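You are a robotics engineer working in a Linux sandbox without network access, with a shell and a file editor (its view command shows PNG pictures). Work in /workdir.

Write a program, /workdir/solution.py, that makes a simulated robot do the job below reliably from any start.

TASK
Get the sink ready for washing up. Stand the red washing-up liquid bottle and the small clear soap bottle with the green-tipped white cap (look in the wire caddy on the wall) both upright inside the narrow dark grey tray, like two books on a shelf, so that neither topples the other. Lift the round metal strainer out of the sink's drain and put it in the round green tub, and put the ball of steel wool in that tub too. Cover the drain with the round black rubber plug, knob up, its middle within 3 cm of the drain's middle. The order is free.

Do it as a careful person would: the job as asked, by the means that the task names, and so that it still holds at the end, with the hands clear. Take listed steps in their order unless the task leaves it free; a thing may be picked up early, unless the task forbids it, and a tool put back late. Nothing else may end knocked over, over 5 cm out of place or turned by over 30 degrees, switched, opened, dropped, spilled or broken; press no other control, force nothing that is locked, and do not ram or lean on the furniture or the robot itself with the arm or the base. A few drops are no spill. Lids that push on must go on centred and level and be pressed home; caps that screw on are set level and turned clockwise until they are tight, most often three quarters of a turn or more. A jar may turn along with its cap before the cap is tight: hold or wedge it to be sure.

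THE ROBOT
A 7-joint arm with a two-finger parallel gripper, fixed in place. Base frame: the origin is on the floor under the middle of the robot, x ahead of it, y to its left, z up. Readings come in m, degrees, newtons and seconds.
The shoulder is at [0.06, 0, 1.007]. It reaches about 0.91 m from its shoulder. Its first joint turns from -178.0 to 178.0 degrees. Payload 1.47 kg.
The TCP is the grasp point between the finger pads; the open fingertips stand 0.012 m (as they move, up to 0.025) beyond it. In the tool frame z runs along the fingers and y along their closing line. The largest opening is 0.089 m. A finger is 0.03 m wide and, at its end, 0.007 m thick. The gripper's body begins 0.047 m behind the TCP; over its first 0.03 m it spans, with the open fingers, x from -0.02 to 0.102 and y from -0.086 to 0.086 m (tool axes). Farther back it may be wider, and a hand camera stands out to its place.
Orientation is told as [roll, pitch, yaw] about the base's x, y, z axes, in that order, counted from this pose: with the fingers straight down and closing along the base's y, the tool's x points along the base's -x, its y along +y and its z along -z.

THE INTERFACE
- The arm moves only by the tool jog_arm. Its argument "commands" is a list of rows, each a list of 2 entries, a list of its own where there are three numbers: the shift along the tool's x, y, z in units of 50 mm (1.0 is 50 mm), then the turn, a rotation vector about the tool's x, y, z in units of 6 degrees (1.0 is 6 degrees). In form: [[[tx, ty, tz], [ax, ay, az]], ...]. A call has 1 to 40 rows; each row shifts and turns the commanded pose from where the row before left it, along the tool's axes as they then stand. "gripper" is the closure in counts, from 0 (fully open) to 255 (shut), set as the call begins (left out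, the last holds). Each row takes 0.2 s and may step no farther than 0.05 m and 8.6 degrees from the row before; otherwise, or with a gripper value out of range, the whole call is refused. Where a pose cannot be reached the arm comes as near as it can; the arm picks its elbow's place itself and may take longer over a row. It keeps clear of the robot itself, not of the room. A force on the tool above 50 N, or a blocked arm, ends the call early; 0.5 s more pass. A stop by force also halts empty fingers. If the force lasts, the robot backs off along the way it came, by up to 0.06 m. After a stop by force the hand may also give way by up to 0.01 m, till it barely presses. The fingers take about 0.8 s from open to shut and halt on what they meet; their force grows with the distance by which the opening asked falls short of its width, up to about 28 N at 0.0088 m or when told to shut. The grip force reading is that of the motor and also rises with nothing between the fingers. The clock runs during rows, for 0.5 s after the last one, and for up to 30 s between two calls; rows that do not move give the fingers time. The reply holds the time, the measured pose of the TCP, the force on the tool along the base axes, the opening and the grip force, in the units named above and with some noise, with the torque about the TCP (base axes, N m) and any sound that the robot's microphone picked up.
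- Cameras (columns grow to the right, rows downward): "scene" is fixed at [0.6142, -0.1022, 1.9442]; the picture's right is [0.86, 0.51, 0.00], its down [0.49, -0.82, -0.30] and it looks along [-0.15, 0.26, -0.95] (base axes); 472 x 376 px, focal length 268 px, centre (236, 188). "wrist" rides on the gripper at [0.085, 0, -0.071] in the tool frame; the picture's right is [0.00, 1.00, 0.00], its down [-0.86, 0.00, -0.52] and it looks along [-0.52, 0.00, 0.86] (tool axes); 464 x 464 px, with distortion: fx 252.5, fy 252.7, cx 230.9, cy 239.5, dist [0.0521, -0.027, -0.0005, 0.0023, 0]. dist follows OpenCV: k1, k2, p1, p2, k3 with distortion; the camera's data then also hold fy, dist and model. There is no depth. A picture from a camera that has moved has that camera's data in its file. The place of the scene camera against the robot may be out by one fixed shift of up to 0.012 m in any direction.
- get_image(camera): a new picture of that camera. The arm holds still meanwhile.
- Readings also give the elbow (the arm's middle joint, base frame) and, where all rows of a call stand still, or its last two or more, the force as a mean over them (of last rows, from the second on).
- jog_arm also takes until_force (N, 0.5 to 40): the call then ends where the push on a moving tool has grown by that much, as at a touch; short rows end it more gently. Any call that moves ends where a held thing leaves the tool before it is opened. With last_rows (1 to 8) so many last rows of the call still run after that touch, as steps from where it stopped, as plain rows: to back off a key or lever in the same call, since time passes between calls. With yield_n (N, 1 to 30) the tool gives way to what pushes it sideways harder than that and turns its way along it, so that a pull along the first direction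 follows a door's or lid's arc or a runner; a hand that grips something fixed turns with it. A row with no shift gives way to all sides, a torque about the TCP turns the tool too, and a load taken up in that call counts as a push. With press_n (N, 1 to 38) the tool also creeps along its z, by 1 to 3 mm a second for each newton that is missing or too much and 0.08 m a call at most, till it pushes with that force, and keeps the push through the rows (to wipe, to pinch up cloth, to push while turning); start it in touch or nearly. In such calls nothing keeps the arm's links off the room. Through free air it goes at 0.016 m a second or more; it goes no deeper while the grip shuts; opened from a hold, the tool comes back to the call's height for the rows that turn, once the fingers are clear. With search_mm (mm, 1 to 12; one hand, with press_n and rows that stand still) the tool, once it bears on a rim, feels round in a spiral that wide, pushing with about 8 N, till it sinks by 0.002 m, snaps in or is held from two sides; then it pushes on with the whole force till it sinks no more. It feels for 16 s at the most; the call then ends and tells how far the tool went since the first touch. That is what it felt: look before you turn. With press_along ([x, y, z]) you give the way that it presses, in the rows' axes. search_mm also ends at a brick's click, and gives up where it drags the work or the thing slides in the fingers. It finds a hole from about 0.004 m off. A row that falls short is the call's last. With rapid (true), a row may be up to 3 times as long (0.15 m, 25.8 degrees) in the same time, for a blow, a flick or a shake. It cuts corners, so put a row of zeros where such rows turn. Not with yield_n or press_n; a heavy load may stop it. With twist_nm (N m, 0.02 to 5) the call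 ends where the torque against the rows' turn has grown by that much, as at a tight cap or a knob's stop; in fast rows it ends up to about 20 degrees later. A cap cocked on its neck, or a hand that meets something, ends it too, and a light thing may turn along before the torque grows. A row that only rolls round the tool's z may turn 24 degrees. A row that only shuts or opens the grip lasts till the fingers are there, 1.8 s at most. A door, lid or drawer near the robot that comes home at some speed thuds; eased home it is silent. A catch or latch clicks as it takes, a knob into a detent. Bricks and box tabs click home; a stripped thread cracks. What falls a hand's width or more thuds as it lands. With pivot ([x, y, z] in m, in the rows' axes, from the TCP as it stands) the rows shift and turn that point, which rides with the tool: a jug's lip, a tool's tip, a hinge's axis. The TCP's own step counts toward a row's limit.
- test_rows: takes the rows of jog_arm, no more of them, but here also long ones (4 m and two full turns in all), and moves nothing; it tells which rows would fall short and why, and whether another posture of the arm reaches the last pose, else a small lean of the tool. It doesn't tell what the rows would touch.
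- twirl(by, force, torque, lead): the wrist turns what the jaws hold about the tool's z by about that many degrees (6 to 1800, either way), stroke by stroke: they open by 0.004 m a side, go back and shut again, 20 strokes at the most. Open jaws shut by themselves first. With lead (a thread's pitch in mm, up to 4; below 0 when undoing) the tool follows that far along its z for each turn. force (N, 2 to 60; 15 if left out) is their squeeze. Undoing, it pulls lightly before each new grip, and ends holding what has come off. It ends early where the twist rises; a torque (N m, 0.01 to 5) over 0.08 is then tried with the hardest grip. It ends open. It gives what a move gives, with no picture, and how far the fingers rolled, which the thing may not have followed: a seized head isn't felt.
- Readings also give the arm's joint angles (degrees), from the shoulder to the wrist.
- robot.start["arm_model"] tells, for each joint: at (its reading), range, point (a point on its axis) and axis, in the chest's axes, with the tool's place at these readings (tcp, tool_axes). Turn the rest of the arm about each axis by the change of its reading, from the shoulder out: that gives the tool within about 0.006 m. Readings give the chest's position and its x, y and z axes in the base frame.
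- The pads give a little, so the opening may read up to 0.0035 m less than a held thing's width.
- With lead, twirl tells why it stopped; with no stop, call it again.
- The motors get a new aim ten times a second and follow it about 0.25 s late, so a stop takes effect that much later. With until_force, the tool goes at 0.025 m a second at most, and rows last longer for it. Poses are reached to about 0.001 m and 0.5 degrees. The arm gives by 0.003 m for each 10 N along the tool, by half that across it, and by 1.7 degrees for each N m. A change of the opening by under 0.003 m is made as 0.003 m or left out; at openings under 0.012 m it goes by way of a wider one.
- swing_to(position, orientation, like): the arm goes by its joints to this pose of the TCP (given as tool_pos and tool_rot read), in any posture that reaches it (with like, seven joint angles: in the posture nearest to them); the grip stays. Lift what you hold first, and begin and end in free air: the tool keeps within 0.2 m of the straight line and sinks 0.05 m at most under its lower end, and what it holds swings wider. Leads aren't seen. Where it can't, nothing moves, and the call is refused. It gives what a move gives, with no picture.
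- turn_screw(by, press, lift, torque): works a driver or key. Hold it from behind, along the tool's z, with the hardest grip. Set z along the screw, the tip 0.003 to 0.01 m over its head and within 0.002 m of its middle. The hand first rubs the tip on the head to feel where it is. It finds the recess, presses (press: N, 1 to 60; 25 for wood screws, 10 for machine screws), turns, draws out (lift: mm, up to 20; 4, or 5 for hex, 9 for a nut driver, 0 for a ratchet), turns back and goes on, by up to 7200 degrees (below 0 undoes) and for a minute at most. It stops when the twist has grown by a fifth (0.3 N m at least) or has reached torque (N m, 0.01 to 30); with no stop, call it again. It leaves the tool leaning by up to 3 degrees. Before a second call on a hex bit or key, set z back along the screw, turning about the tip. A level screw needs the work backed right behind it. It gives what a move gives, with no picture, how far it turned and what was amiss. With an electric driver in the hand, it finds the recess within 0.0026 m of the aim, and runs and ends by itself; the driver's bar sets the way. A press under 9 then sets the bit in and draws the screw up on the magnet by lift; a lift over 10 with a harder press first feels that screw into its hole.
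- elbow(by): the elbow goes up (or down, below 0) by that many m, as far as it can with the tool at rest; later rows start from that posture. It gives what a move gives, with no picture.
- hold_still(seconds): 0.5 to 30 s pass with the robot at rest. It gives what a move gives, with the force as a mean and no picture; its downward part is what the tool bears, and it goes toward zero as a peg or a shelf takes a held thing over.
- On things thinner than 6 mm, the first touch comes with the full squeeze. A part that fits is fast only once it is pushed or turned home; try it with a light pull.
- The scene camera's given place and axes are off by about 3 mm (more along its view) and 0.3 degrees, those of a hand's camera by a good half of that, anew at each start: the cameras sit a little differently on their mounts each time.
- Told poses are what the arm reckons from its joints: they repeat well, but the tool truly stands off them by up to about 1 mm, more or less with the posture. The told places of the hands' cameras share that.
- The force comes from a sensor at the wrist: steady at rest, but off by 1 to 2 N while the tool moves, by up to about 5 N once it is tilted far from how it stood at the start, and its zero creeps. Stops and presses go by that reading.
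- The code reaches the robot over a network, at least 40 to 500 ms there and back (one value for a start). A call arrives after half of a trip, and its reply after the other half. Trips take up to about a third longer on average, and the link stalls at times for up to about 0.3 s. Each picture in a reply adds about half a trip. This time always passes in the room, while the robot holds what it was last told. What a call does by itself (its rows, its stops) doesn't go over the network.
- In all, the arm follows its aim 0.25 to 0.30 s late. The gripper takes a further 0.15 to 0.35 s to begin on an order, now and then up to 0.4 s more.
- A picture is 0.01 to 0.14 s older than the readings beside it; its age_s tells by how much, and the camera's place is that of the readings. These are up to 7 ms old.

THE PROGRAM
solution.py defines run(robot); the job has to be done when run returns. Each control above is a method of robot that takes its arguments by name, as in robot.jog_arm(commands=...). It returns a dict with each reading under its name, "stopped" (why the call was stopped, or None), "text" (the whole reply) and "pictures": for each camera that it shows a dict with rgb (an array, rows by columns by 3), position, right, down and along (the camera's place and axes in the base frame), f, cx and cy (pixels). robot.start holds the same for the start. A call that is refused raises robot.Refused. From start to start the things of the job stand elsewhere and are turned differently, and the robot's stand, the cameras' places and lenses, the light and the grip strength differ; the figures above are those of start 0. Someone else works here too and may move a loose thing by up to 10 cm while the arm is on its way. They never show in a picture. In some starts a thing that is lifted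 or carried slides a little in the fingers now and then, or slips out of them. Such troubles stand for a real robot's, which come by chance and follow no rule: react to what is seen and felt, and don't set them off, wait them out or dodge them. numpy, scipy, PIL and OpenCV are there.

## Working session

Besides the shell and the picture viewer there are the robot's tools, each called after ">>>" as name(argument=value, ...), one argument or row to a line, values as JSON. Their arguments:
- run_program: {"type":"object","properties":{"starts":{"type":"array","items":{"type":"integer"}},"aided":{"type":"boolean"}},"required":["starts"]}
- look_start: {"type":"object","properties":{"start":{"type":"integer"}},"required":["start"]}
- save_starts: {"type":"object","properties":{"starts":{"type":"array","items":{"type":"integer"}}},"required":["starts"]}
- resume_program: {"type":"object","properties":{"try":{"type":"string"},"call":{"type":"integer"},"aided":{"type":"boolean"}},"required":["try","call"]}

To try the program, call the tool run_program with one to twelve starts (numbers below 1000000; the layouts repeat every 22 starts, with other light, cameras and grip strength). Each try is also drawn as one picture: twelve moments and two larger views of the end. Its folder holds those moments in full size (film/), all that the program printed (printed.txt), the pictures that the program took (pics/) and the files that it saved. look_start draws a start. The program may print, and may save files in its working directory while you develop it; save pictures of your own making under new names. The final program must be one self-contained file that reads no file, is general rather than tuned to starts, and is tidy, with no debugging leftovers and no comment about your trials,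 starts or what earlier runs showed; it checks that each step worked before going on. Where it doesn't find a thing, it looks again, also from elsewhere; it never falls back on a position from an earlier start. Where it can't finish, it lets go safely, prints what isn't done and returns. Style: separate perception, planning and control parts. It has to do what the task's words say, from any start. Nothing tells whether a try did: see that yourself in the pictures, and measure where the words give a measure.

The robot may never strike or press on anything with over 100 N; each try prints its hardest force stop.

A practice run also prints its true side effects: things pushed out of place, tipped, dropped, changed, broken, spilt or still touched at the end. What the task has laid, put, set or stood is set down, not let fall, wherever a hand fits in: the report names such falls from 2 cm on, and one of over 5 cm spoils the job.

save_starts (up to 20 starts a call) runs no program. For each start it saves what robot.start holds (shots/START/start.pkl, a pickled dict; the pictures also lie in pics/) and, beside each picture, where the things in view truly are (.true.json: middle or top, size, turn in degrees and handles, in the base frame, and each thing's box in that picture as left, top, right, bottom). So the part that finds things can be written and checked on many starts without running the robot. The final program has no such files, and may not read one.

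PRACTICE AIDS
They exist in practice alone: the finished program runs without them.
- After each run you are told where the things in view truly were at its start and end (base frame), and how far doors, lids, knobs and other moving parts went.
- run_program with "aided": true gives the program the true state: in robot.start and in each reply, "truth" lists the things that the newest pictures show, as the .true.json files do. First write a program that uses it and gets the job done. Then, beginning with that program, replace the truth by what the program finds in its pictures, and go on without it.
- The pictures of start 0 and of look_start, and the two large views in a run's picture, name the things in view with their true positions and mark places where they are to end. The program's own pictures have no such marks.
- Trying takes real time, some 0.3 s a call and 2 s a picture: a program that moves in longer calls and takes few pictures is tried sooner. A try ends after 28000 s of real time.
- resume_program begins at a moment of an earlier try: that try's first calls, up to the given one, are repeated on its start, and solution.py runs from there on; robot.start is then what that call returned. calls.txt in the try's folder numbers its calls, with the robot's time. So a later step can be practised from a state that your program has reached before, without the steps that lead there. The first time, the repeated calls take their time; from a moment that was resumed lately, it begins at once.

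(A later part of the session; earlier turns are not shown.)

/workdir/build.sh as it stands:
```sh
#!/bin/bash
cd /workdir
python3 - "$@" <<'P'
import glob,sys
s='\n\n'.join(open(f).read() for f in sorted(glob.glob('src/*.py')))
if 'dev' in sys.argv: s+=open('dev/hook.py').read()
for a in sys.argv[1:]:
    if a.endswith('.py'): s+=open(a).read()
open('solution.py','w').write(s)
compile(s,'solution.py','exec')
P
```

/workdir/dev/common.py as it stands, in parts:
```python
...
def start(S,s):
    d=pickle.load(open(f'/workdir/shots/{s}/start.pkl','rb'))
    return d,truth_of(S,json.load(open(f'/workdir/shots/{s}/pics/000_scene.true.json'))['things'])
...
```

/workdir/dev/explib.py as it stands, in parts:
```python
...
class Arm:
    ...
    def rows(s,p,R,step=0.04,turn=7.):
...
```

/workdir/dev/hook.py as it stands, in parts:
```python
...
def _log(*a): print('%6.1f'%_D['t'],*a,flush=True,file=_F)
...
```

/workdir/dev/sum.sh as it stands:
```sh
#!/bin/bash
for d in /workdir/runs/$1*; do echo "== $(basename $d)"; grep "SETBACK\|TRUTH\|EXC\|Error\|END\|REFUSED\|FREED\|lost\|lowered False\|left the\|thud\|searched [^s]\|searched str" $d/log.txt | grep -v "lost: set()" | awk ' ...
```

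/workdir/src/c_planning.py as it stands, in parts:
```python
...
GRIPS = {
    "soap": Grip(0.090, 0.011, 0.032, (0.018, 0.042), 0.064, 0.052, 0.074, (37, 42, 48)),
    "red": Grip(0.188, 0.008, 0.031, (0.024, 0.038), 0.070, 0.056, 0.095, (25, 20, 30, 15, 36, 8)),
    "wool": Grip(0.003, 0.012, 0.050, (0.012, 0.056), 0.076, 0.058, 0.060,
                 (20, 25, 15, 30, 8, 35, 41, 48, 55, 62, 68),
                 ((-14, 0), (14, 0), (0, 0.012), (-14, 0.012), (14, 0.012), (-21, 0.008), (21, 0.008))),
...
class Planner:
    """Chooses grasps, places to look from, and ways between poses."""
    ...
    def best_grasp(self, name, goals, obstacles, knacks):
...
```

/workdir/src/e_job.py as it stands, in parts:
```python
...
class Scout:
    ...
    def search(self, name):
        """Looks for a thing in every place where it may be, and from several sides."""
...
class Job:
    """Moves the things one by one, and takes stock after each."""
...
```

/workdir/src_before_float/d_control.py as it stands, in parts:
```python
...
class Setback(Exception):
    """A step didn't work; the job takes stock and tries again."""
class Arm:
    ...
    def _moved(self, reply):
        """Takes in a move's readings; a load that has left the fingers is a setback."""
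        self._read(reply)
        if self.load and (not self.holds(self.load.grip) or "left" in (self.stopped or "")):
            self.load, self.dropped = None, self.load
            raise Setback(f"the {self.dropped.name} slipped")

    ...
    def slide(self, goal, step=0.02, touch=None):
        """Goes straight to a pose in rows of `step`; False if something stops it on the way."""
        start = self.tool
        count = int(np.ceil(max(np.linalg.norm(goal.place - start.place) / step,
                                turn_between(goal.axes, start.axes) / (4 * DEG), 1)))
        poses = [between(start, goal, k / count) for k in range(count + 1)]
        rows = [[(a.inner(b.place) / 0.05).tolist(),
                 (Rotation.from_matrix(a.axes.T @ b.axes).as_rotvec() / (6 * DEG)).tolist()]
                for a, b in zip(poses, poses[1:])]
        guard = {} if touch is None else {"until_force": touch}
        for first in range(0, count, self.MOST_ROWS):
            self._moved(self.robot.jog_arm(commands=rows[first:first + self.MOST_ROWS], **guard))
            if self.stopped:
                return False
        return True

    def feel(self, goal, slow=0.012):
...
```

>>> run_program(
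  starts=[25,26,18,33,34,35,36,37],
  aided=true,
)

```text
start 25: the program ran to its end; ended at 305 s after 177 calls; force stops 0; side effects: none; picture: runs/022_start25/film.png
truly, at the start (base frame, m): washing-up liquid bottle middle [0.28, -0.569, 0.921], turned -32.0 degrees; door tray top [0.51, -0.423, 0.824], turned -93.0 degrees; dish soap bottle middle [0.757, 0.039, 0.995], turned 1.0 degrees; drain strainer middle [0.547, -0.003, 0.629], turned -90.0 degrees; small plastic tub middle [0.291, -0.721, 0.852], turned 0.0 degrees; steel scourer middle [0.476, -0.702, 0.835], turned 0.0 degrees; sink plug middle [0.28, -0.402, 0.835], turned 80.0 degrees; plug hole top [0.547, -0.003, 0.654], turned -90.0 degrees; cap of the red washing-up liquid bottle middle [0.28, -0.569, 1.018], turned -32.0 degrees; rubber band end middle [0.629, -0.234, 0.985]
truly, at the end (base frame, m): washing-up liquid bottle middle [0.511, -0.381, 0.925], turned 87.0 degrees; dish soap bottle middle [0.511, -0.473, 0.875], turned -88.0 degrees; drain strainer middle [0.278, -0.717, 0.853], turned -131.0 degrees; small plastic tub middle [0.29, -0.723, 0.852], turned 0.0 degrees; steel scourer middle [0.31, -0.735, 0.839], turned 80.0 degrees; sink plug middle [0.548, -0.002, 0.669], turned 138.0 degrees; plug hole top [0.547, -0.003, 0.654], turned -90.0 degrees; cap of the red washing-up liquid bottle middle [0.511, -0.381, 1.022], turned 87.0 degrees; soap bottle cap middle [0.511, -0.473, 0.932], turned -88.0 degrees; storage tray middle [0.51, -0.423, 0.861], turned -93.0 degrees; swivel spout middle [0.626, -0.207, 0.958], turned to 41.0 degrees (shut 41.0, open 0.0); microfibre towel middle [0.73, -0.277, 1.189], its own corners [[0.743, -0.221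, 1.033], [0.744, -0.33, 1.072], [0.718, -0.318, 1.079], [0.717, -0.247, 1.063]], 6% lying open; wire utensil holder middle [0.672, -0.472, 0.935], turned -90.0 degrees; mixer lever middle [0.7, -0.14, 1.071], turned to -0.0 degrees (shut 0.0, open 24.0); cutting board middle [0.778, -0.5, 0.949], turned -90.0 degrees; lace curtain middle [0.811, -0.528, 1.293], its own corners [[0.804, -0.296, 1.083], [0.809, -0.76, 1.084], [0.811, -0.755, 1.503], [0.8, -0.3, 1.503]], 4% lying open
truly, parts that move: swivel spout turns from 41 (shut) to 0 (open) degrees: 41 at the start, 41 to 41 on the way, 41 at the end; filter tap knob turns from 0 (shut) to 90 (open) degrees: -0 at the start, -0 to -0 on the way, -0 at the end; mixer lever turns from 0 (shut) to 24 (open) degrees: -0 at the start, -0 to -0 on the way, -0 at the end; hot-cold swing of the mixer lever turns from 41 (shut) to -41 (open) degrees: 41 at the start, 41 to 41 on the way, 41 at the end; top drawer of the right unit slides from 0 (shut) to 455 (open) mm: 0 at the start, 0 to 0 on the way, 0 at the end

start 26: the program ran to its end; ended at 251 s after 148 calls; force stops 0; side effects: none; picture: runs/022_start26/film.png
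truly, at the start (base frame, m): washing-up liquid bottle middle [0.329, -0.487, 0.921], turned 12.0 degrees; door tray top [0.578, -0.382, 0.824], turned -83.0 degrees; dish soap bottle middle [0.815, 0.098, 0.995], turned 82.0 degrees; drain strainer middle [0.597, 0.047, 0.629], turned -90.0 degrees; small plastic tub middle [0.43, -0.69, 0.852], turned -90.0 degrees; steel scourer middle [0.55, -0.61, 0.835], turned -90.0 degrees; sink plug middle [0.425, -0.355, 0.835], turned 76.0 degrees; plug hole top [0.597, 0.047, 0.654], turned -90.0 degrees; rubber band middle [0.716, -0.12, 1.026]; rubber band middle [0.719, -0.117, 1.025]; rubber band middle [0.724, -0.113, 1.025]; rubber band end middle [0.679, -0.184, 0.985]; rubber band middle [0.727, -0.11, 1.025]; swivel spout middle [0.676, -0.157, 0.958], turned to 41.0 degrees (shut 41.0, open 0.0); rubber band middle [0.73, -0.107, 1.025]; rubber band middle [0.733, -0.105, 1.024]
truly, at the end (base frame, m): washing-up liquid bottle middle [0.582, -0.426, 0.925], turned 95.0 degrees; door tray top [0.578, -0.382, 0.824], turned -83.0 degrees; dish soap bottle middle [0.571, -0.332, 0.875], turned 91.0 degrees; drain strainer middle [0.42, -0.694, 0.851], turned -150.0 degrees; small plastic tub middle [0.431, -0.692, 0.852], turned -90.0 degrees; steel scourer middle [0.462, -0.712, 0.839], turned -31.0 degrees; sink plug middle [0.597, 0.05, 0.669], turned 127.0 degrees; plug hole top [0.597, 0.047, 0.654], turned -90.0 degrees; cap of the red washing-up liquid bottle middle [0.582, -0.426, 1.022], turned 95.0 degrees; soap bottle cap middle [0.571, -0.332, 0.932], turned 91.0 degrees; rubber band end middle [0.679, -0.184, 0.985]; storage tray middle [0.578, -0.382, 0.861], turned -83.0 degrees; swivel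 spout middle [0.676, -0.157, 0.958], turned to 41.0 degrees (shut 41.0, open 0.0); microfibre towel middle [0.78, -0.227, 1.189], its own corners [[0.793, -0.171, 1.033], [0.794, -0.28, 1.072], [0.768, -0.268, 1.079], [0.767, -0.197, 1.063]], 6% lying open; wire utensil holder middle [0.722, -0.422, 0.935], turned -90.0 degrees; mixer lever middle [0.75, -0.09, 1.071], turned to -0.0 degrees (shut 0.0, open 24.0)
truly, parts that move: swivel spout turns from 41 (shut) to 0 (open) degrees: 41 at the start, 41 to 41 on the way, 41 at the end; mixer lever turns from 0 (shut) to 24 (open) degrees: -0 at the start, -0 to -0 on the way, -0 at the end; top drawer of the right unit slides from 0 (shut) to 455 (open) mm: 0 at the start, 0 to 0 on the way, 0 at the end

start 18: the program ran to its end; ended at 299 s after 175 calls; force stops 0; side effects: none; picture: runs/022_start18/film.png
truly, at the start (base frame, m): washing-up liquid bottle middle [0.257, -0.539, 0.921], turned -124.0 degrees; door tray top [0.422, -0.398, 0.824], turned 90.0 degrees; dish soap bottle middle [0.745, 0.1, 0.995], turned -90.0 degrees; drain strainer middle [0.547, 0.047, 0.629], turned -90.0 degrees; small plastic tub middle [0.345, -0.726, 0.852], turned 87.0 degrees; steel scourer middle [0.5, -0.61, 0.835], turned -90.0 degrees; sink plug middle [0.284, -0.358, 0.835], turned 14.0 degrees; plug hole top [0.547, 0.047, 0.654], turned -90.0 degrees; rubber band middle [0.666, -0.12, 1.026]; rubber band middle [0.669, -0.117, 1.025]; rubber band middle [0.674, -0.113, 1.025]; mixer lever middle [0.7, -0.09, 1.071], turned to -0.0 degrees (shut 0.0, open 24.0); rubber band end middle [0.629, -0.184, 0.985]; rubber band middle [0.677, -0.11, 1.025]; rubber band middle [0.68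, -0.107, 1.025]; rubber band middle [0.683, -0.105, 1.024]
truly, at the end (base frame, m): washing-up liquid bottle middle [0.422, -0.442, 0.925], turned -91.0 degrees; door tray top [0.422, -0.398, 0.824], turned 90.0 degrees; dish soap bottle middle [0.423, -0.347, 0.875], turned -92.0 degrees; drain strainer middle [0.352, -0.715, 0.851], turned -174.0 degrees; small plastic tub middle [0.345, -0.726, 0.852], turned 87.0 degrees; steel scourer middle [0.332, -0.754, 0.839], turned -129.0 degrees; sink plug middle [0.548, 0.047, 0.669], turned 64.0 degrees; plug hole top [0.547, 0.047, 0.654], turned -90.0 degrees; cap of the red washing-up liquid bottle middle [0.422, -0.442, 1.022], turned -91.0 degrees; soap bottle cap middle [0.423, -0.347, 0.932], turned -92.0 degrees; storage tray middle [0.422, -0.398, 0.861], turned 90.0 degrees; swivel spout middle [0.626, -0.157, 0.958], turned to 41.0 degrees (shut 41.0, open 0.0); wire utensil holder middle [0.672, -0.422, 0.935], turned -90.0 degrees; microfibre towel middle [0.73, -0.227, 1.189], its own corners [[0.743, -0.171, 1.033], [0.744, -0.28, 1.072], [0.718, -0.268, 1.079], [0.717, -0.197, 1.063]], 6% lying open; mixer lever middle [0.7, -0.09, 1.071], turned to -0.0 degrees (shut 0.0, open 24.0)
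truly, parts that move: mixer lever turns from 0 (shut) to 24 (open) degrees: -0 at the start, -0 to -0 on the way, -0 at the end; swivel spout turns from 41 (shut) to 0 (open) degrees: 41 at the start, 41 to 41 on the way, 41 at the end; filter tap knob turns from 0 (shut) to 90 (open) degrees: -0 at the start, -0 to -0 on the way, -0 at the end; hot-cold swing of the mixer lever turns from 41 (shut) to -41 (open) degrees: 41 at the start, 41 to 41 on the way, 41 at the end; top drawer of the right unit slides from 0 (shut) to 455 (open) mm: 0 at the start, 0 to 0 on the way, 0 at the end

start 33: the program ran to its end; ended at 304 s after 151 calls; force stops 0; side effects: none; picture: runs/022_start33/film.png
truly, at the start (base frame, m): washing-up liquid bottle middle [0.348, -0.492, 0.921], turned -55.0 degrees; door tray top [0.479, -0.387, 0.824], turned 100.0 degrees; dish soap bottle middle [0.745, 0.15, 0.995], turned -90.0 degrees; drain strainer middle [0.547, 0.097, 0.629], turned -90.0 degrees; small plastic tub middle [0.38, -0.64, 0.852], turned -90.0 degrees; steel scourer middle [0.5, -0.56, 0.835], turned -90.0 degrees; sink plug middle [0.313, -0.341, 0.835], turned -110.0 degrees; plug hole top [0.547, 0.097, 0.654], turned -90.0 degrees; rubber band middle [0.666, -0.07, 1.026]; rubber band middle [0.669, -0.067, 1.025]; rubber band end middle [0.629, -0.134, 0.985]; rubber band middle [0.674, -0.063, 1.025]; swivel spout middle [0.626, -0.107, 0.958], turned to 41.0 degrees (shut 41.0, open 0.0); rubber band middle [0.677, -0.06, 1.025]; rubber band middle [0.68, -0.057, 1.025]; rubber band middle [0.683, -0.055, 1.024]
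truly, at the end (base frame, m): washing-up liquid bottle middle [0.488, -0.43, 0.925], turned -78.0 degrees; door tray top [0.479, -0.387, 0.824], turned 100.0 degrees; dish soap bottle middle [0.469, -0.338, 0.875], turned 101.0 degrees; drain strainer middle [0.367, -0.637, 0.856], turned -119.0 degrees; small plastic tub middle [0.384, -0.642, 0.852], turned -89.0 degrees; steel scourer middle [0.418, -0.658, 0.839], turned 6.0 degrees; sink plug middle [0.549, 0.097, 0.669], turned -52.0 degrees; plug hole top [0.547, 0.097, 0.654], turned -90.0 degrees; cap of the red washing-up liquid bottle middle [0.488, -0.43, 1.022], turned -78.0 degrees; soap bottle cap middle [0.469, -0.338, 0.932], turned 101.0 degrees; storage tray middle [0.479, -0.387, 0.861], turned 100.0 degrees; rubber band end middle [0.629, -0.134, 0.985]; wire utensil holder middle [0.672, -0.372, 0.935], turned -90.0 degrees; swivel spout middle [0.626, -0.107, 0.958], turned to 41.0 degrees (shut 41.0, open 0.0); microfibre towel middle [0.73, -0.177, 1.189], its own corners [[0.743, -0.121, 1.033], [0.744, -0.23, 1.072], [0.718, -0.218, 1.079], [0.717, -0.147, 1.063]], 6% lying open; rubber band middle [0.674, -0.063, 1.025]
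truly, parts that move: swivel spout turns from 41 (shut) to 0 (open) degrees: 41 at the start, 41 to 41 on the way, 41 at the end; filter tap knob turns from 0 (shut) to 90 (open) degrees: -0 at the start, -0 to -0 on the way, -0 at the end; mixer lever turns from 0 (shut) to 24 (open) degrees: -0 at the start, -0 to -0 on the way, -0 at the end; hot-cold swing of the mixer lever turns from 41 (shut) to -41 (open) degrees: 41 at the start, 41 to 41 on the way, 41 at the end

start 34: the program ran to its end; ended at 264 s after 151 calls; force stops 0; side effects: none; picture: runs/022_start34/film.png
truly, at the start (base frame, m): washing-up liquid bottle middle [0.296, -0.481, 0.921], turned -21.0 degrees; door tray top [0.485, -0.406, 0.824], turned -74.0 degrees; dish soap bottle middle [0.745, 0.1, 0.995], turned -90.0 degrees; drain strainer middle [0.547, 0.047, 0.629], turned -90.0 degrees; small plastic tub middle [0.354, -0.698, 0.852], turned 64.0 degrees; steel scourer middle [0.5, -0.61, 0.835], turned -90.0 degrees; sink plug middle [0.321, -0.338, 0.835], turned 33.0 degrees; plug hole top [0.547, 0.047, 0.654], turned -90.0 degrees; rubber band middle [0.666, -0.12, 1.026]; rubber band middle [0.669, -0.117, 1.025]; mixer lever middle [0.7, -0.09, 1.071], turned to -0.0 degrees (shut 0.0, open 24.0); rubber band middle [0.674, -0.113, 1.025]; rubber band middle [0.677, -0.11, 1.025]; rubber band middle [0.68, -0.107, 1.025]; rubber band middle [0.683, -0.105, 1.024]; rubber band end middle [0.629, -0.184, 0.985]
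truly, at the end (base frame, m): washing-up liquid bottle middle [0.497, -0.449, 0.925], turned -72.0 degrees; door tray top [0.485, -0.406, 0.824], turned -74.0 degrees; dish soap bottle middle [0.471, -0.358, 0.875], turned -72.0 degrees; drain strainer middle [0.35, -0.692, 0.851], turned -162.0 degrees; small plastic tub middle [0.354, -0.699, 0.852], turned 64.0 degrees; steel scourer middle [0.367, -0.735, 0.839], turned -62.0 degrees; sink plug middle [0.549, 0.047, 0.669], turned 91.0 degrees; plug hole top [0.547, 0.047, 0.654], turned -90.0 degrees; cap of the red washing-up liquid bottle middle [0.496, -0.449, 1.022], turned -72.0 degrees; soap bottle cap middle [0.471, -0.358, 0.932], turned -72.0 degrees; storage tray middle [0.485, -0.406, 0.861], turned -74.0 degrees; swivel spout middle [0.626, -0.157, 0.958], turned to 41.0 degrees (shut 41.0, open 0.0); wire utensil holder middle [0.672, -0.422, 0.935], turned -90.0 degrees; microfibre towel middle [0.73, -0.227, 1.189], its own corners [[0.743, -0.171, 1.033], [0.744, -0.28, 1.072], [0.718, -0.268, 1.079], [0.717, -0.197, 1.063]], 6% lying open; mixer lever middle [0.7, -0.09, 1.071], turned to -0.0 degrees (shut 0.0, open 24.0); cutting board middle [0.778, -0.45, 0.949], turned -90.0 degrees
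truly, parts that move: mixer lever turns from 0 (shut) to 24 (open) degrees: -0 at the start, -0 to -0 on the way, -0 at the end; swivel spout turns from 41 (shut) to 0 (open) degrees: 41 at the start, 41 to 41 on the way, 41 at the end; filter tap knob turns from 0 (shut) to 90 (open) degrees: -0 at the start, -0 to -0 on the way, -0 at the end; hot-cold swing of the mixer lever turns from 41 (shut) to -41 (open) degrees: 41 at the start, 41 to 41 on the way, 41 at the end; top drawer of the right unit slides from 0 (shut) to 455 (open) mm: 0 at the start, 0 to 0 on the way, 0 at the end; second drawer of the right unit slides from 0 (shut) to 455 (open) mm: 0 at the start, 0 to 0 on the way, 0 at the end

start 35: the program ran to its end; ended at 268 s after 150 calls; force stops 0; side effects: none; picture: runs/022_start35/film.png
truly, at the start (base frame, m): washing-up liquid bottle middle [0.273, -0.489, 0.921], turned -132.0 degrees; door tray top [0.471, -0.367, 0.824], turned 107.0 degrees; dish soap bottle middle [0.745, 0.15, 0.995], turned -90.0 degrees; drain strainer middle [0.547, 0.097, 0.629], turned -90.0 degrees; small plastic tub middle [0.317, -0.654, 0.852], turned -71.0 degrees; steel scourer middle [0.458, -0.629, 0.835], turned 170.0 degrees; sink plug middle [0.273, -0.34, 0.835], turned 116.0 degrees; plug hole top [0.547, 0.097, 0.654], turned -90.0 degrees; rubber band end middle [0.629, -0.133, 0.985]; rubber band middle [0.666, -0.07, 1.026]; rubber band middle [0.669, -0.067, 1.025]; microfibre towel middle [0.73, -0.177, 1.189], its own corners [[0.743, -0.121, 1.033], [0.744, -0.23, 1.072], [0.718, -0.218, 1.079], [0.717, -0.146, 1.063]], 6% lying open; swivel spout middle [0.626, -0.107, 0.958], turned to 41.0 degrees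 (shut 41.0, open 0.0); rubber band middle [0.674, -0.062, 1.025]; rubber band middle [0.677, -0.06, 1.025]; rubber band middle [0.68, -0.057, 1.025]
truly, at the end (base frame, m): washing-up liquid bottle middle [0.485, -0.408, 0.925], turned -75.0 degrees; door tray top [0.471, -0.367, 0.824], turned 107.0 degrees; dish soap bottle middle [0.456, -0.319, 0.875], turned -75.0 degrees; drain strainer middle [0.317, -0.647, 0.852], turned -156.0 degrees; small plastic tub middle [0.318, -0.656, 0.852], turned -71.0 degrees; steel scourer middle [0.339, -0.682, 0.839], turned -148.0 degrees; sink plug middle [0.551, 0.1, 0.669], turned -174.0 degrees; plug hole top [0.547, 0.097, 0.654], turned -90.0 degrees; cap of the red washing-up liquid bottle middle [0.485, -0.408, 1.022], turned -75.0 degrees; soap bottle cap middle [0.456, -0.319, 0.932], turned -75.0 degrees; storage tray middle [0.471, -0.367, 0.861], turned 107.0 degrees; swivel spout middle [0.626, -0.107, 0.958], turned to 41.0 degrees (shut 41.0, open 0.0); wire utensil holder middle [0.672, -0.372, 0.935], turned -90.0 degrees; microfibre towel middle [0.73, -0.177, 1.189], its own corners [[0.743, -0.121, 1.033], [0.744, -0.23, 1.072], [0.718, -0.218, 1.079], [0.717, -0.146, 1.063]], 6% lying open; mixer lever middle [0.7, -0.039, 1.071], turned to -0.0 degrees (shut 0.0, open 24.0); cutting board middle [0.778, -0.4, 0.949], turned -90.0 degrees
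truly, parts that move: swivel spout turns from 41 (shut) to 0 (open) degrees: 41 at the start, 41 to 41 on the way, 41 at the end; filter tap knob turns from 0 (shut) to 90 (open) degrees: -0 at the start, -0 to -0 on the way, -0 at the end; mixer lever turns from 0 (shut) to 24 (open) degrees: -0 at the start, -0 to -0 on the way, -0 at the end; hot-cold swing of the mixer lever turns from 41 (shut) to -41 (open) degrees: 41 at the start, 41 to 41 on the way, 41 at the end; top drawer of the right unit slides from 0 (shut) to 455 (open) mm: 0 at the start, 0 to 0 on the way, 0 at the end

start 36: the program ran to its end; ended at 260 s after 149 calls; force stops 0; side effects: none; picture: runs/022_start36/film.png
truly, at the start (base frame, m): washing-up liquid bottle middle [0.36, -0.487, 0.921], turned 16.0 degrees; door tray top [0.486, -0.436, 0.824], turned 89.0 degrees; dish soap bottle middle [0.745, 0.1, 0.995], turned -90.0 degrees; drain strainer middle [0.547, 0.047, 0.629], turned -90.0 degrees; small plastic tub middle [0.279, -0.673, 0.852], turned 92.0 degrees; steel scourer middle [0.464, -0.645, 0.835], turned -14.0 degrees; sink plug middle [0.3, -0.328, 0.835], turned -121.0 degrees; plug hole top [0.547, 0.047, 0.654], turned -90.0 degrees; rubber band end middle [0.629, -0.183, 0.985]; rubber band middle [0.666, -0.12, 1.026]; rubber band middle [0.669, -0.117, 1.025]; swivel spout middle [0.626, -0.157, 0.958], turned to 41.0 degrees (shut 41.0, open 0.0); rubber band middle [0.674, -0.112, 1.025]; rubber band middle [0.677, -0.11, 1.025]; cap of the red washing-up liquid bottle middle [0.36, -0.487, 1.018], turned 16.0 degrees; rubber band middle [0.68, -0.107, 1.025]
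truly, at the end (base frame, m): washing-up liquid bottle middle [0.487, -0.39, 0.925], turned 89.0 degrees; dish soap bottle middle [0.484, -0.485, 0.875], turned 91.0 degrees; drain strainer middle [0.277, -0.667, 0.85], turned -149.0 degrees; small plastic tub middle [0.28, -0.674, 0.852], turned 92.0 degrees; steel scourer middle [0.295, -0.709, 0.839], turned -3.0 degrees; sink plug middle [0.552, 0.051, 0.669], turned -59.0 degrees; plug hole top [0.547, 0.047, 0.654], turned -90.0 degrees; cap of the red washing-up liquid bottle middle [0.487, -0.39, 1.022], turned 89.0 degrees; soap bottle cap middle [0.484, -0.485, 0.932], turned 91.0 degrees; storage tray middle [0.486, -0.436, 0.861], turned 89.0 degrees; wire utensil holder middle [0.672, -0.422, 0.935], turned -90.0 degrees; swivel spout middle [0.626, -0.157, 0.958], turned to 41.0 degrees (shut 41.0, open 0.0); microfibre towel middle [0.73, -0.227, 1.189], its own corners [[0.743, -0.171, 1.033], [0.744, -0.28, 1.072], [0.718, -0.268, 1.079], [0.717, -0.196, 1.063]], 6% lying open; cutting board middle [0.778, -0.45, 0.949], turned -90.0 degrees; mixer lever middle [0.7, -0.089, 1.071], turned to -0.0 degrees (shut 0.0, open 24.0); lace curtain middle [0.811, -0.478, 1.293], its own corners [[0.804, -0.245, 1.083], [0.809, -0.71, 1.084], [0.811, -0.705, 1.503], [0.8, -0.25, 1.503]], 4% lying open
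truly, parts that move: swivel spout turns from 41 (shut) to 0 (open) degrees: 41 at the start, 41 to 41 on the way, 41 at the end; filter tap knob turns from 0 (shut) to 90 (open) degrees: -0 at the start, -0 to -0 on the way, -0 at the end; mixer lever turns from 0 (shut) to 24 (open) degrees: -0 at the start, -0 to -0 on the way, -0 at the end; hot-cold swing of the mixer lever turns from 41 (shut) to -41 (open) degrees: 41 at the start, 41 to 41 on the way, 41 at the end; top drawer of the right unit slides from 0 (shut) to 455 (open) mm: 0 at the start, 0 to 0 on the way, 0 at the end

start 37: the program ran to its end; ended at 273 s after 149 calls; force stops 0; side effects: none; picture: runs/022_start37/film.png
truly, at the start (base frame, m): washing-up liquid bottle middle [0.365, -0.519, 0.921], turned 79.0 degrees; door tray top [0.608, -0.4, 0.824], turned -65.0 degrees; dish soap bottle middle [0.852, 0.113, 0.995], turned 20.0 degrees; drain strainer middle [0.647, 0.047, 0.629], turned -90.0 degrees; small plastic tub middle [0.451, -0.701, 0.852], turned -62.0 degrees; steel scourer middle [0.6, -0.61, 0.835], turned -90.0 degrees; sink plug middle [0.406, -0.327, 0.836], turned 12.0 degrees; plug hole top [0.647, 0.047, 0.654], turned -90.0 degrees; rubber band end middle [0.729, -0.184, 0.985]; rubber band middle [0.766, -0.12, 1.026]; swivel spout middle [0.726, -0.157, 0.958], turned to 41.0 degrees (shut 41.0, open 0.0); rubber band middle [0.769, -0.117, 1.025]; rubber band middle [0.774, -0.113, 1.025]; rubber band middle [0.777, -0.11, 1.025]; rubber band middle [0.78, -0.107, 1.025]; rubber band middle [0.783, -0.105, 1.024]
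truly, at the end (base frame, m): washing-up liquid bottle middle [0.587, -0.359, 0.925], turned 115.0 degrees; door tray top [0.608, -0.4, 0.824], turned -65.0 degrees; dish soap bottle middle [0.629, -0.445, 0.875], turned -65.0 degrees; drain strainer middle [0.445, -0.7, 0.851], turned 163.0 degrees; small plastic tub middle [0.451, -0.701, 0.852], turned -61.0 degrees; steel scourer middle [0.47, -0.734, 0.839], turned -81.0 degrees; sink plug middle [0.648, 0.046, 0.669], turned 61.0 degrees; plug hole top [0.647, 0.047, 0.654], turned -90.0 degrees; cap of the red washing-up liquid bottle middle [0.586, -0.359, 1.022], turned 115.0 degrees; soap bottle cap middle [0.629, -0.445, 0.932], turned -65.0 degrees; storage tray middle [0.608, -0.4, 0.861], turned -65.0 degrees; swivel spout middle [0.726, -0.157, 0.958], turned to 41.0 degrees (shut 41.0, open 0.0); wire utensil holder middle [0.772, -0.422, 0.935], turned -90.0 degrees; microfibre towel middle [0.83, -0.227, 1.189], its own corners [[0.843, -0.171, 1.033], [0.844, -0.28, 1.072], [0.818, -0.268, 1.079], [0.817, -0.197, 1.063]], 6% lying open; mixer lever middle [0.8, -0.09, 1.071], turned to -0.0 degrees (shut 0.0, open 24.0); cutting board middle [0.878, -0.45, 0.949], turned -90.0 degrees
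truly, parts that move: swivel spout turns from 41 (shut) to 0 (open) degrees: 41 at the start, 41 to 41 on the way, 41 at the end; mixer lever turns from 0 (shut) to 24 (open) degrees: -0 at the start, -0 to -0 on the way, -0 at the end; hot-cold swing of the mixer lever turns from 41 (shut) to -41 (open) degrees: 41 at the start, 41 to 41 on the way, 41 at the end; top drawer of the right unit slides from 0 (shut) to 455 (open) mm: 0 at the start, 0 to 0 on the way, 0 at the end
```

```bash
cd /workdir; dev/sum.sh 022 120 6; python3 - <<'E'
def sub(p,*pairs):
    s=open(p).read()
    for a,b in pairs:
        assert s.count(a)==1,(p,a,s.count(a)); s=s.replace(a,b)
    open(p,'w').write(s)
sub('src/d_control.py',
('''            self._moved(self.robot.jog_arm(commands=rows[first:first + self.MOST_ROWS], **guard))
''','''            try:
                self._moved(self.robot.jog_arm(commands=rows[first:first + self.MOST_ROWS], **guard))
            except self.robot.Refused as refusal:
                raise Setback("the arm refuses the move") from refusal
'''))
E
./build.sh; awk 'length>115{print FILENAME": "FNR": "length}' solution.py; python3 -m pyflakes solution.py 2>&1 | head; python3 - <<'E'
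import re,ast
s=open('/workdir/solution.py').read(); t=ast.parse(s)
names=[n.name for n in ast.walk(t) if isinstance(n,(ast.FunctionDef,ast.ClassDef))]+[x.id for n in t.body if isinstance(n,ast.Assign) for x in n.targets if isinstance(x,ast.Name)]
print([n for n in names if len(re.findall(r'\b'+n+r'\b',s))<2])
print(len(s.splitlines()),len(s))
E
grep -h -i warn runs/02*/printed.txt | sort | uniq -c | head; cat runs/021_start23/printed.txt | head -5
```

```text
== 022_start18
  33.2    TRUTH wool [0.5, -0.61, 0.835] -> [0.492, -0.635, 0.835] yaw -90.0 -93.0 tilt 0
  33.2    TRUTH wool [0.492, -0.635, 0.835] -> [0.487, -0.653, 0.835] yaw -93.0 -95.0 tilt 0
  35.5    TRUTH wool [0.487, -0.653, 0.835] -> [0.483, -0.666, 0.835] yaw -95.0 -97.0 tilt 0
  37.4 searched wool
 249.1 SETBACK in line_up the plug slipped
 299.3 END cpu 20 undone [] {'wool': 1, 'soap': 1, 'red': 1, 'strainer': 1, 'plug': 2}
== 022_start25
  36.0    TRUTH wool [0.476, -0.702, 0.835] -> [0.412, -0.71, 0.835] yaw 0.0 -18.0 tilt 0
  41.4 searched wool
 159.5    jog_arm [0.338, -0.5438, 1.0666] w 0.0141 F [0.4, 0.0, 0.2]  stopped in row 4: the held thing left the tool; t
 159.5 SETBACK in pick the red slipped
 305.2 END cpu 20 undone [] {'wool': 1, 'soap': 1, 'red': 2, 'strainer': 1, 'plug': 1}
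== 022_start26
 200.6    TRUTH wool [0.457, -0.708, 0.839] -> [0.462, -0.712, 0.839] yaw -32.0 -31.0 tilt 0
 250.9 END cpu 16 undone [] {'wool': 1, 'soap': 1, 'red': 1, 'strainer': 1, 'plug': 1}
== 022_start33
 244.1    TRUTH tub [0.38, -0.64, 0.852] -> [0.384, -0.642, 0.852] yaw -90.0 -89.0 tilt 0
 244.1    TRUTH wool [0.409, -0.655, 0.839] -> [0.418, -0.658, 0.839] yaw 6.0 5.0 tilt 0
 303.1 END cpu 18 undone [] {'wool': 1, 'soap': 1, 'red': 1, 'strainer': 1, 'plug': 1}
== 022_start34
 207.9    TRUTH wool [0.365, -0.727, 0.839] -> [0.366, -0.732, 0.839] yaw -63.0 -62.0 tilt 0
 263.4 END cpu 18 undone [] {'wool': 1, 'soap': 1, 'red': 1, 'strainer': 1, 'plug': 1}
== 022_start35
 215.1    TRUTH wool [0.332, -0.674, 0.839] -> [0.339, -0.682, 0.839] yaw -145.0 -148.0 tilt 0
 267.5 END cpu 17 undone [] {'wool': 1, 'soap': 1, 'red': 1, 'strainer': 1, 'plug': 1}
== 022_start36
 207.3    TRUTH wool [0.291, -0.704, 0.839] -> [0.295, -0.709, 0.839] yaw -3.0 -3.0 tilt 0
 260.0 END cpu 17 undone [] {'soap': 1, 'red': 1, 'wool': 1, 'strainer': 1, 'plug': 1}
== 022_start37
 272.6 END cpu 33 undone [] {'soap': 1, 'red': 1, 'wool': 1, 'strainer': 1, 'plug': 1}
solution.py: 640: 119
solution.py: 1739: 117
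python3.13: No module named pyflakes
['__matmul__']
1862 93714
Not done: put the strainer in the tub (the strainer doesn't stay put).
```

```bash
cd /workdir; cat > dev/x_knack.py <<'E'


# ---- experiment: force the awkward wool grasps
import os as _os, re as _re
_START=int(_re.search(r'start(\d+)',_os.getcwd()).group(1))
_K={3:((62,),(0,0.012)),6:((55,),(14,0.012)),16:((48,),(-14,0.012)),11:((41,),(21,0.008)),21:((55,),(-21,0.008)),2:((62,),(-21,0.008))}[_START]
_tr=Planner.transfer
def _transfer(self,name,goals,obstacles):
    if name!='wool': return _tr(self,name,goals,obstacles)
    keep=GRIPS['wool']; GRIPS['wool']=replace(keep,leans=_K[0])
    r=self.best_grasp(name,goals,obstacles,[_K[1]]); GRIPS['wool']=keep
    _log('knack',r)
    return r if r[1] else _tr(self,name,goals,obstacles)
Planner.transfer=_transfer
Job.STEPS={'wool':'wool'}; Job.MOST_TRIES=3
E
./build.sh dev dev/x_knack.py
```

```text
(no output)
```

>>> run_program(
  starts=[3,6,16,11,21,2],
  aided=true,
)

```text
start 3: the program ran to its end; ended at 78 s after 41 calls; force stops 0; side effects: none; picture: runs/023_start3/film.png
truly, at the start (base frame, m): washing-up liquid bottle middle [0.28, -0.569, 0.921], turned -32.0 degrees; door tray top [0.51, -0.423, 0.824], turned -93.0 degrees; dish soap bottle middle [0.757, 0.039, 0.995], turned 1.0 degrees; drain strainer middle [0.547, -0.003, 0.629], turned -90.0 degrees; small plastic tub middle [0.291, -0.721, 0.852], turned 0.0 degrees; steel scourer middle [0.476, -0.702, 0.835], turned 0.0 degrees; sink plug middle [0.28, -0.402, 0.835], turned 80.0 degrees; plug hole top [0.547, -0.003, 0.654], turned -90.0 degrees; cap of the red washing-up liquid bottle middle [0.28, -0.569, 1.018], turned -32.0 degrees
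truly, at the end (base frame, m): washing-up liquid bottle middle [0.28, -0.569, 0.921], turned -32.0 degrees; door tray top [0.51, -0.423, 0.824], turned -93.0 degrees; dish soap bottle middle [0.757, 0.039, 0.995], turned 1.0 degrees; drain strainer middle [0.547, -0.003, 0.629], turned -90.0 degrees; small plastic tub middle [0.291, -0.721, 0.852], turned 0.0 degrees; steel scourer middle [0.311, -0.732, 0.839], turned 44.0 degrees; sink plug middle [0.28, -0.402, 0.835], turned 80.0 degrees; plug hole top [0.547, -0.003, 0.654], turned -90.0 degrees; cap of the red washing-up liquid bottle middle [0.28, -0.569, 1.018], turned -32.0 degrees; bottle brush middle [0.38, -0.9, 0.852], turned 0.0 degrees; storage tray middle [0.51, -0.423, 0.861], turned -93.0 degrees; top drawer of the right unit middle [0.437, -0.75, 0.702], slid to 0.0 (shut 0.0, open 0.455); colander middle [0.65, -0.81, 0.882], turned -90.0 degrees; wire utensil holder middle [0.672, -0.472, 0.935], turned -90.0 degrees
truly, parts that move: swivel spout turns from 41 (shut) to 0 (open) degrees: 41 at the start, 41 to 41 on the way, 41 at the end; filter tap knob turns from 0 (shut) to 90 (open) degrees: -0 at the start, -0 to -0 on the way, -0 at the end; mixer lever turns from 0 (shut) to 24 (open) degrees: -0 at the start, -0 to -0 on the way, -0 at the end; hot-cold swing of the mixer lever turns from 41 (shut) to -41 (open) degrees: 41 at the start, 41 to 41 on the way, 41 at the end; top drawer of the right unit slides from 0 (shut) to 455 (open) mm: 0 at the start, 0 to 0 on the way, 0 at the end

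start 6: the program ran to its end; ended at 128 s after 83 calls; force stops 0; side effects: none; picture: runs/023_start6/film.png
truly, at the start (base frame, m): washing-up liquid bottle middle [0.298, -0.538, 0.921], turned 20.0 degrees; door tray top [0.531, -0.489, 0.824], turned 91.0 degrees; dish soap bottle middle [0.745, 0.05, 0.995], turned -90.0 degrees; drain strainer middle [0.547, -0.003, 0.629], turned -90.0 degrees; small plastic tub middle [0.355, -0.754, 0.852], turned 111.0 degrees; steel scourer middle [0.5, -0.66, 0.835], turned -90.0 degrees; sink plug middle [0.365, -0.388, 0.835], turned 166.0 degrees; plug hole top [0.547, -0.003, 0.654], turned -90.0 degrees; rubber band middle [0.666, -0.17, 1.026]; mixer lever middle [0.7, -0.14, 1.071], turned to -0.0 degrees (shut 0.0, open 24.0); rubber band middle [0.669, -0.167, 1.025]; rubber band middle [0.674, -0.163, 1.025]; rubber band middle [0.677, -0.16, 1.025]; rubber band middle [0.68, -0.157, 1.025]; rubber band middle [0.683, -0.155, 1.024]; hot-cold swing of the mixer lever middle [0.71, -0.131, 1.051], turned to 41.0 degrees (shut 41.0, open -41.0)
truly, at the end (base frame, m): washing-up liquid bottle middle [0.298, -0.538, 0.921], turned 20.0 degrees; door tray top [0.531, -0.489, 0.824], turned 91.0 degrees; dish soap bottle middle [0.745, 0.05, 0.995], turned -90.0 degrees; drain strainer middle [0.547, -0.003, 0.629], turned -90.0 degrees; small plastic tub middle [0.355, -0.754, 0.852], turned 111.0 degrees; steel scourer middle [0.341, -0.757, 0.839], turned -7.0 degrees; sink plug middle [0.365, -0.388, 0.835], turned 166.0 degrees; plug hole top [0.547, -0.003, 0.654], turned -90.0 degrees; cap of the red washing-up liquid bottle middle [0.298, -0.538, 1.018], turned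 20.0 degrees; bottle brush middle [0.38, -0.9, 0.852], turned 0.0 degrees; storage tray middle [0.531, -0.489, 0.861], turned 91.0 degrees; colander middle [0.65, -0.81, 0.882], turned -90.0 degrees; wire utensil holder middle [0.672, -0.472, 0.935], turned -90.0 degrees
truly, parts that move: mixer lever turns from 0 (shut) to 24 (open) degrees: -0 at the start, -0 to -0 on the way, -0 at the end; hot-cold swing of the mixer lever turns from 41 (shut) to -41 (open) degrees: 41 at the start, 41 to 41 on the way, 41 at the end; swivel spout turns from 41 (shut) to 0 (open) degrees: 41 at the start, 41 to 41 on the way, 41 at the end; filter tap knob turns from 0 (shut) to 90 (open) degrees: -0 at the start, -0 to -0 on the way, -0 at the end

start 16: the program ran to its end; ended at 71 s after 39 calls; force stops 0; side effects: none; picture: runs/023_start16/film.png
truly, at the start (base frame, m): washing-up liquid bottle middle [0.283, -0.534, 0.921], turned -11.0 degrees; door tray top [0.456, -0.461, 0.824], turned -94.0 degrees; dish soap bottle middle [0.767, 0.049, 0.995], turned 109.0 degrees; drain strainer middle [0.547, -0.003, 0.629], turned -90.0 degrees; small plastic tub middle [0.294, -0.684, 0.852], turned 77.0 degrees; steel scourer middle [0.482, -0.671, 0.835], turned 84.0 degrees; sink plug middle [0.332, -0.384, 0.835], turned -9.0 degrees; plug hole top [0.547, -0.003, 0.654], turned -90.0 degrees; rubber band end middle [0.629, -0.233, 0.985]; rubber band middle [0.666, -0.17, 1.026]; rubber band middle [0.669, -0.167, 1.025]; swivel spout middle [0.626, -0.207, 0.958], turned to 41.0 degrees (shut 41.0, open 0.0); rubber band middle [0.674, -0.162, 1.025]; rubber band middle [0.677, -0.16, 1.025]; rubber band middle [0.68, -0.157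, 1.025]; mixer lever middle [0.7, -0.139, 1.071], turned to -0.0 degrees (shut 0.0, open 24.0)
truly, at the end (base frame, m): washing-up liquid bottle middle [0.283, -0.534, 0.921], turned -11.0 degrees; door tray top [0.456, -0.461, 0.824], turned -94.0 degrees; dish soap bottle middle [0.767, 0.049, 0.995], turned 109.0 degrees; drain strainer middle [0.547, -0.003, 0.629], turned -90.0 degrees; small plastic tub middle [0.294, -0.684, 0.852], turned 77.0 degrees; steel scourer middle [0.32, -0.7, 0.839], turned 137.0 degrees; sink plug middle [0.332, -0.384, 0.835], turned -9.0 degrees; plug hole top [0.547, -0.003, 0.654], turned -90.0 degrees; cap of the red washing-up liquid bottle middle [0.283, -0.534, 1.018], turned -11.0 degrees; storage tray middle [0.456, -0.461, 0.861], turned -94.0 degrees; bottle brush middle [0.38, -0.9, 0.852], turned 0.0 degrees; top drawer of the right unit middle [0.437, -0.75, 0.702], slid to 0.0 (shut 0.0, open 0.455); wire utensil holder middle [0.672, -0.472, 0.935], turned -90.0 degrees
truly, parts that move: swivel spout turns from 41 (shut) to 0 (open) degrees: 41 at the start, 41 to 41 on the way, 41 at the end; mixer lever turns from 0 (shut) to 24 (open) degrees: -0 at the start, -0 to -0 on the way, -0 at the end; hot-cold swing of the mixer lever turns from 41 (shut) to -41 (open) degrees: 41 at the start, 41 to 41 on the way, 41 at the end; top drawer of the right unit slides from 0 (shut) to 455 (open) mm: 0 at the start, 0 to 0 on the way, 0 at the end; second drawer of the right unit slides from 0 (shut) to 455 (open) mm: 0 at the start, 0 to 0 on the way, 0 at the end

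start 11: the program ran to its end; ended at 64 s after 40 calls; force stops 0; side effects: none; picture: runs/023_start11/film.png
truly, at the start (base frame, m): washing-up liquid bottle middle [0.348, -0.492, 0.921], turned -55.0 degrees; door tray top [0.479, -0.387, 0.824], turned 100.0 degrees; dish soap bottle middle [0.745, 0.15, 0.995], turned -90.0 degrees; drain strainer middle [0.547, 0.097, 0.629], turned -90.0 degrees; small plastic tub middle [0.38, -0.64, 0.852], turned -90.0 degrees; steel scourer middle [0.5, -0.56, 0.835], turned -90.0 degrees; sink plug middle [0.313, -0.341, 0.835], turned -110.0 degrees; plug hole top [0.547, 0.097, 0.654], turned -90.0 degrees; rubber band middle [0.666, -0.07, 1.026]; rubber band middle [0.669, -0.067, 1.025]; mixer lever middle [0.7, -0.04, 1.071], turned to -0.0 degrees (shut 0.0, open 24.0); rubber band middle [0.674, -0.063, 1.025]; rubber band middle [0.677, -0.06, 1.025]; rubber band middle [0.68, -0.057, 1.025]; rubber band middle [0.683, -0.055, 1.024]; rubber band end middle [0.629, -0.134, 0.985]
truly, at the end (base frame, m): washing-up liquid bottle middle [0.348, -0.492, 0.921], turned -55.0 degrees; door tray top [0.479, -0.387, 0.824], turned 100.0 degrees; dish soap bottle middle [0.745, 0.15, 0.995], turned -90.0 degrees; drain strainer middle [0.547, 0.097, 0.629], turned -90.0 degrees; small plastic tub middle [0.381, -0.642, 0.852], turned -91.0 degrees; steel scourer middle [0.411, -0.658, 0.839], turned -14.0 degrees; sink plug middle [0.313, -0.341, 0.835], turned -110.0 degrees; plug hole top [0.547, 0.097, 0.654], turned -90.0 degrees; cap of the red washing-up liquid bottle middle [0.348, -0.492, 1.018], turned -55.0 degrees; storage tray middle [0.479, -0.387, 0.861], turned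 100.0 degrees; bottle brush middle [0.38, -0.8, 0.852], turned 0.0 degrees; colander middle [0.65, -0.71, 0.882], turned -90.0 degrees; wire utensil holder middle [0.672, -0.372, 0.935], turned -90.0 degrees
truly, parts that move: mixer lever turns from 0 (shut) to 24 (open) degrees: -0 at the start, -0 to -0 on the way, -0 at the end; swivel spout turns from 41 (shut) to 0 (open) degrees: 41 at the start, 41 to 41 on the way, 41 at the end; filter tap knob turns from 0 (shut) to 90 (open) degrees: -0 at the start, -0 to -0 on the way, -0 at the end; hot-cold swing of the mixer lever turns from 41 (shut) to -41 (open) degrees: 41 at the start, 41 to 41 on the way, 41 at the end

start 21: the program ran to its end; ended at 82 s after 50 calls; force stops 0; side effects: none; picture: runs/023_start21/film.png
truly, at the start (base frame, m): washing-up liquid bottle middle [0.377, -0.511, 0.921], turned -167.0 degrees; door tray top [0.63, -0.416, 0.824], turned 86.0 degrees; dish soap bottle middle [0.845, 0.1, 0.995], turned -90.0 degrees; drain strainer middle [0.647, 0.047, 0.629], turned -90.0 degrees; small plastic tub middle [0.412, -0.71, 0.852], turned -72.0 degrees; steel scourer middle [0.6, -0.61, 0.835], turned -90.0 degrees; sink plug middle [0.45, -0.369, 0.835], turned 20.0 degrees; plug hole top [0.647, 0.047, 0.654], turned -90.0 degrees; cap of the red washing-up liquid bottle middle [0.377, -0.511, 1.018], turned -167.0 degrees
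truly, at the end (base frame, m): washing-up liquid bottle middle [0.377, -0.511, 0.921], turned -167.0 degrees; door tray top [0.63, -0.416, 0.824], turned 86.0 degrees; dish soap bottle middle [0.845, 0.1, 0.995], turned -90.0 degrees; drain strainer middle [0.647, 0.047, 0.629], turned -90.0 degrees; small plastic tub middle [0.412, -0.71, 0.852], turned -72.0 degrees; steel scourer middle [0.433, -0.723, 0.839], turned -51.0 degrees; sink plug middle [0.45, -0.369, 0.835], turned 20.0 degrees; plug hole top [0.647, 0.047, 0.654], turned -90.0 degrees; bottle brush middle [0.48, -0.85, 0.852], turned 0.0 degrees; top drawer of the right unit middle [0.537, -0.7, 0.702], slid to 0.0 (shut 0.0, open 0.455); storage tray middle [0.63, -0.416, 0.861], turned 86.0 degrees; colander middle [0.75, -0.76, 0.882], turned -90.0 degrees
truly, parts that move: swivel spout turns from 41 (shut) to 0 (open) degrees: 41 at the start, 41 to 41 on the way, 41 at the end; filter tap knob turns from 0 (shut) to 90 (open) degrees: -0 at the start, -0 to -0 on the way, -0 at the end; mixer lever turns from 0 (shut) to 24 (open) degrees: -0 at the start, -0 to -0 on the way, -0 at the end; hot-cold swing of the mixer lever turns from 41 (shut) to -41 (open) degrees: 41 at the start, 41 to 41 on the way, 41 at the end; top drawer of the right unit slides from 0 (shut) to 455 (open) mm: 0 at the start, 0 to 0 on the way, 0 at the end; second drawer of the right unit slides from 0 (shut) to 455 (open) mm: 0 at the start, 0 to 0 on the way, 0 at the end

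start 2: the program ran to its end; ended at 69 s after 41 calls; force stops 0; side effects: none; picture: runs/023_start2/film.png
truly, at the start (base frame, m): washing-up liquid bottle middle [0.357, -0.571, 0.921], turned 89.0 degrees; door tray top [0.475, -0.449, 0.824], turned 114.0 degrees; dish soap bottle middle [0.745, 0.05, 0.995], turned -90.0 degrees; drain strainer middle [0.547, -0.003, 0.629], turned -90.0 degrees; small plastic tub middle [0.317, -0.722, 0.852], turned -18.0 degrees; steel scourer middle [0.5, -0.66, 0.835], turned -90.0 degrees; sink plug middle [0.316, -0.446, 0.835], turned -85.0 degrees; plug hole top [0.547, -0.003, 0.654], turned -90.0 degrees; cap of the red washing-up liquid bottle middle [0.357, -0.571, 1.018], turned 89.0 degrees; rubber band end middle [0.629, -0.234, 0.985]; rubber band middle [0.666, -0.17, 1.026]; microfibre towel middle [0.73, -0.277, 1.189], its own corners [[0.743, -0.221, 1.033], [0.744, -0.33, 1.072], [0.718, -0.318, 1.079], [0.717, -0.247, 1.063]], 6% lying open; rubber band middle [0.669, -0.167, 1.025]; swivel spout middle [0.626, -0.207, 0.958], turned to 41.0 degrees (shut 41.0, open 0.0); rubber band middle [0.674, -0.163, 1.025]; rubber band middle [0.677, -0.16, 1.025]
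truly, at the end (base frame, m): washing-up liquid bottle middle [0.357, -0.571, 0.921], turned 89.0 degrees; door tray top [0.475, -0.449, 0.824], turned 114.0 degrees; dish soap bottle middle [0.745, 0.05, 0.995], turned -90.0 degrees; drain strainer middle [0.547, -0.003, 0.629], turned -90.0 degrees; small plastic tub middle [0.317, -0.722, 0.852], turned -18.0 degrees; steel scourer middle [0.33, -0.751, 0.839], turned -37.0 degrees; sink plug middle [0.316, -0.446, 0.835], turned -85.0 degrees; plug hole top [0.547, -0.003, 0.654], turned -90.0 degrees; cap of the red washing-up liquid bottle middle [0.357, -0.571, 1.018], turned 89.0 degrees; bottle brush middle [0.38, -0.9, 0.852], turned 0.0 degrees; storage tray middle [0.475, -0.449, 0.861], turned 114.0 degrees; colander middle [0.65, -0.81, 0.882], turned -90.0 degrees; wire utensil holder middle [0.672, -0.472, 0.935], turned -90.0 degrees
truly, parts that move: swivel spout turns from 41 (shut) to 0 (open) degrees: 41 at the start, 41 to 41 on the way, 41 at the end; filter tap knob turns from 0 (shut) to 90 (open) degrees: -0 at the start, -0 to -0 on the way, -0 at the end; mixer lever turns from 0 (shut) to 24 (open) degrees: -0 at the start, -0 to -0 on the way, -0 at the end; hot-cold swing of the mixer lever turns from 41 (shut) to -41 (open) degrees: 41 at the start, 41 to 41 on the way, 41 at the end; top drawer of the right unit slides from 0 (shut) to 455 (open) mm: 0 at the start, 0 to 0 on the way, 0 at the end
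```

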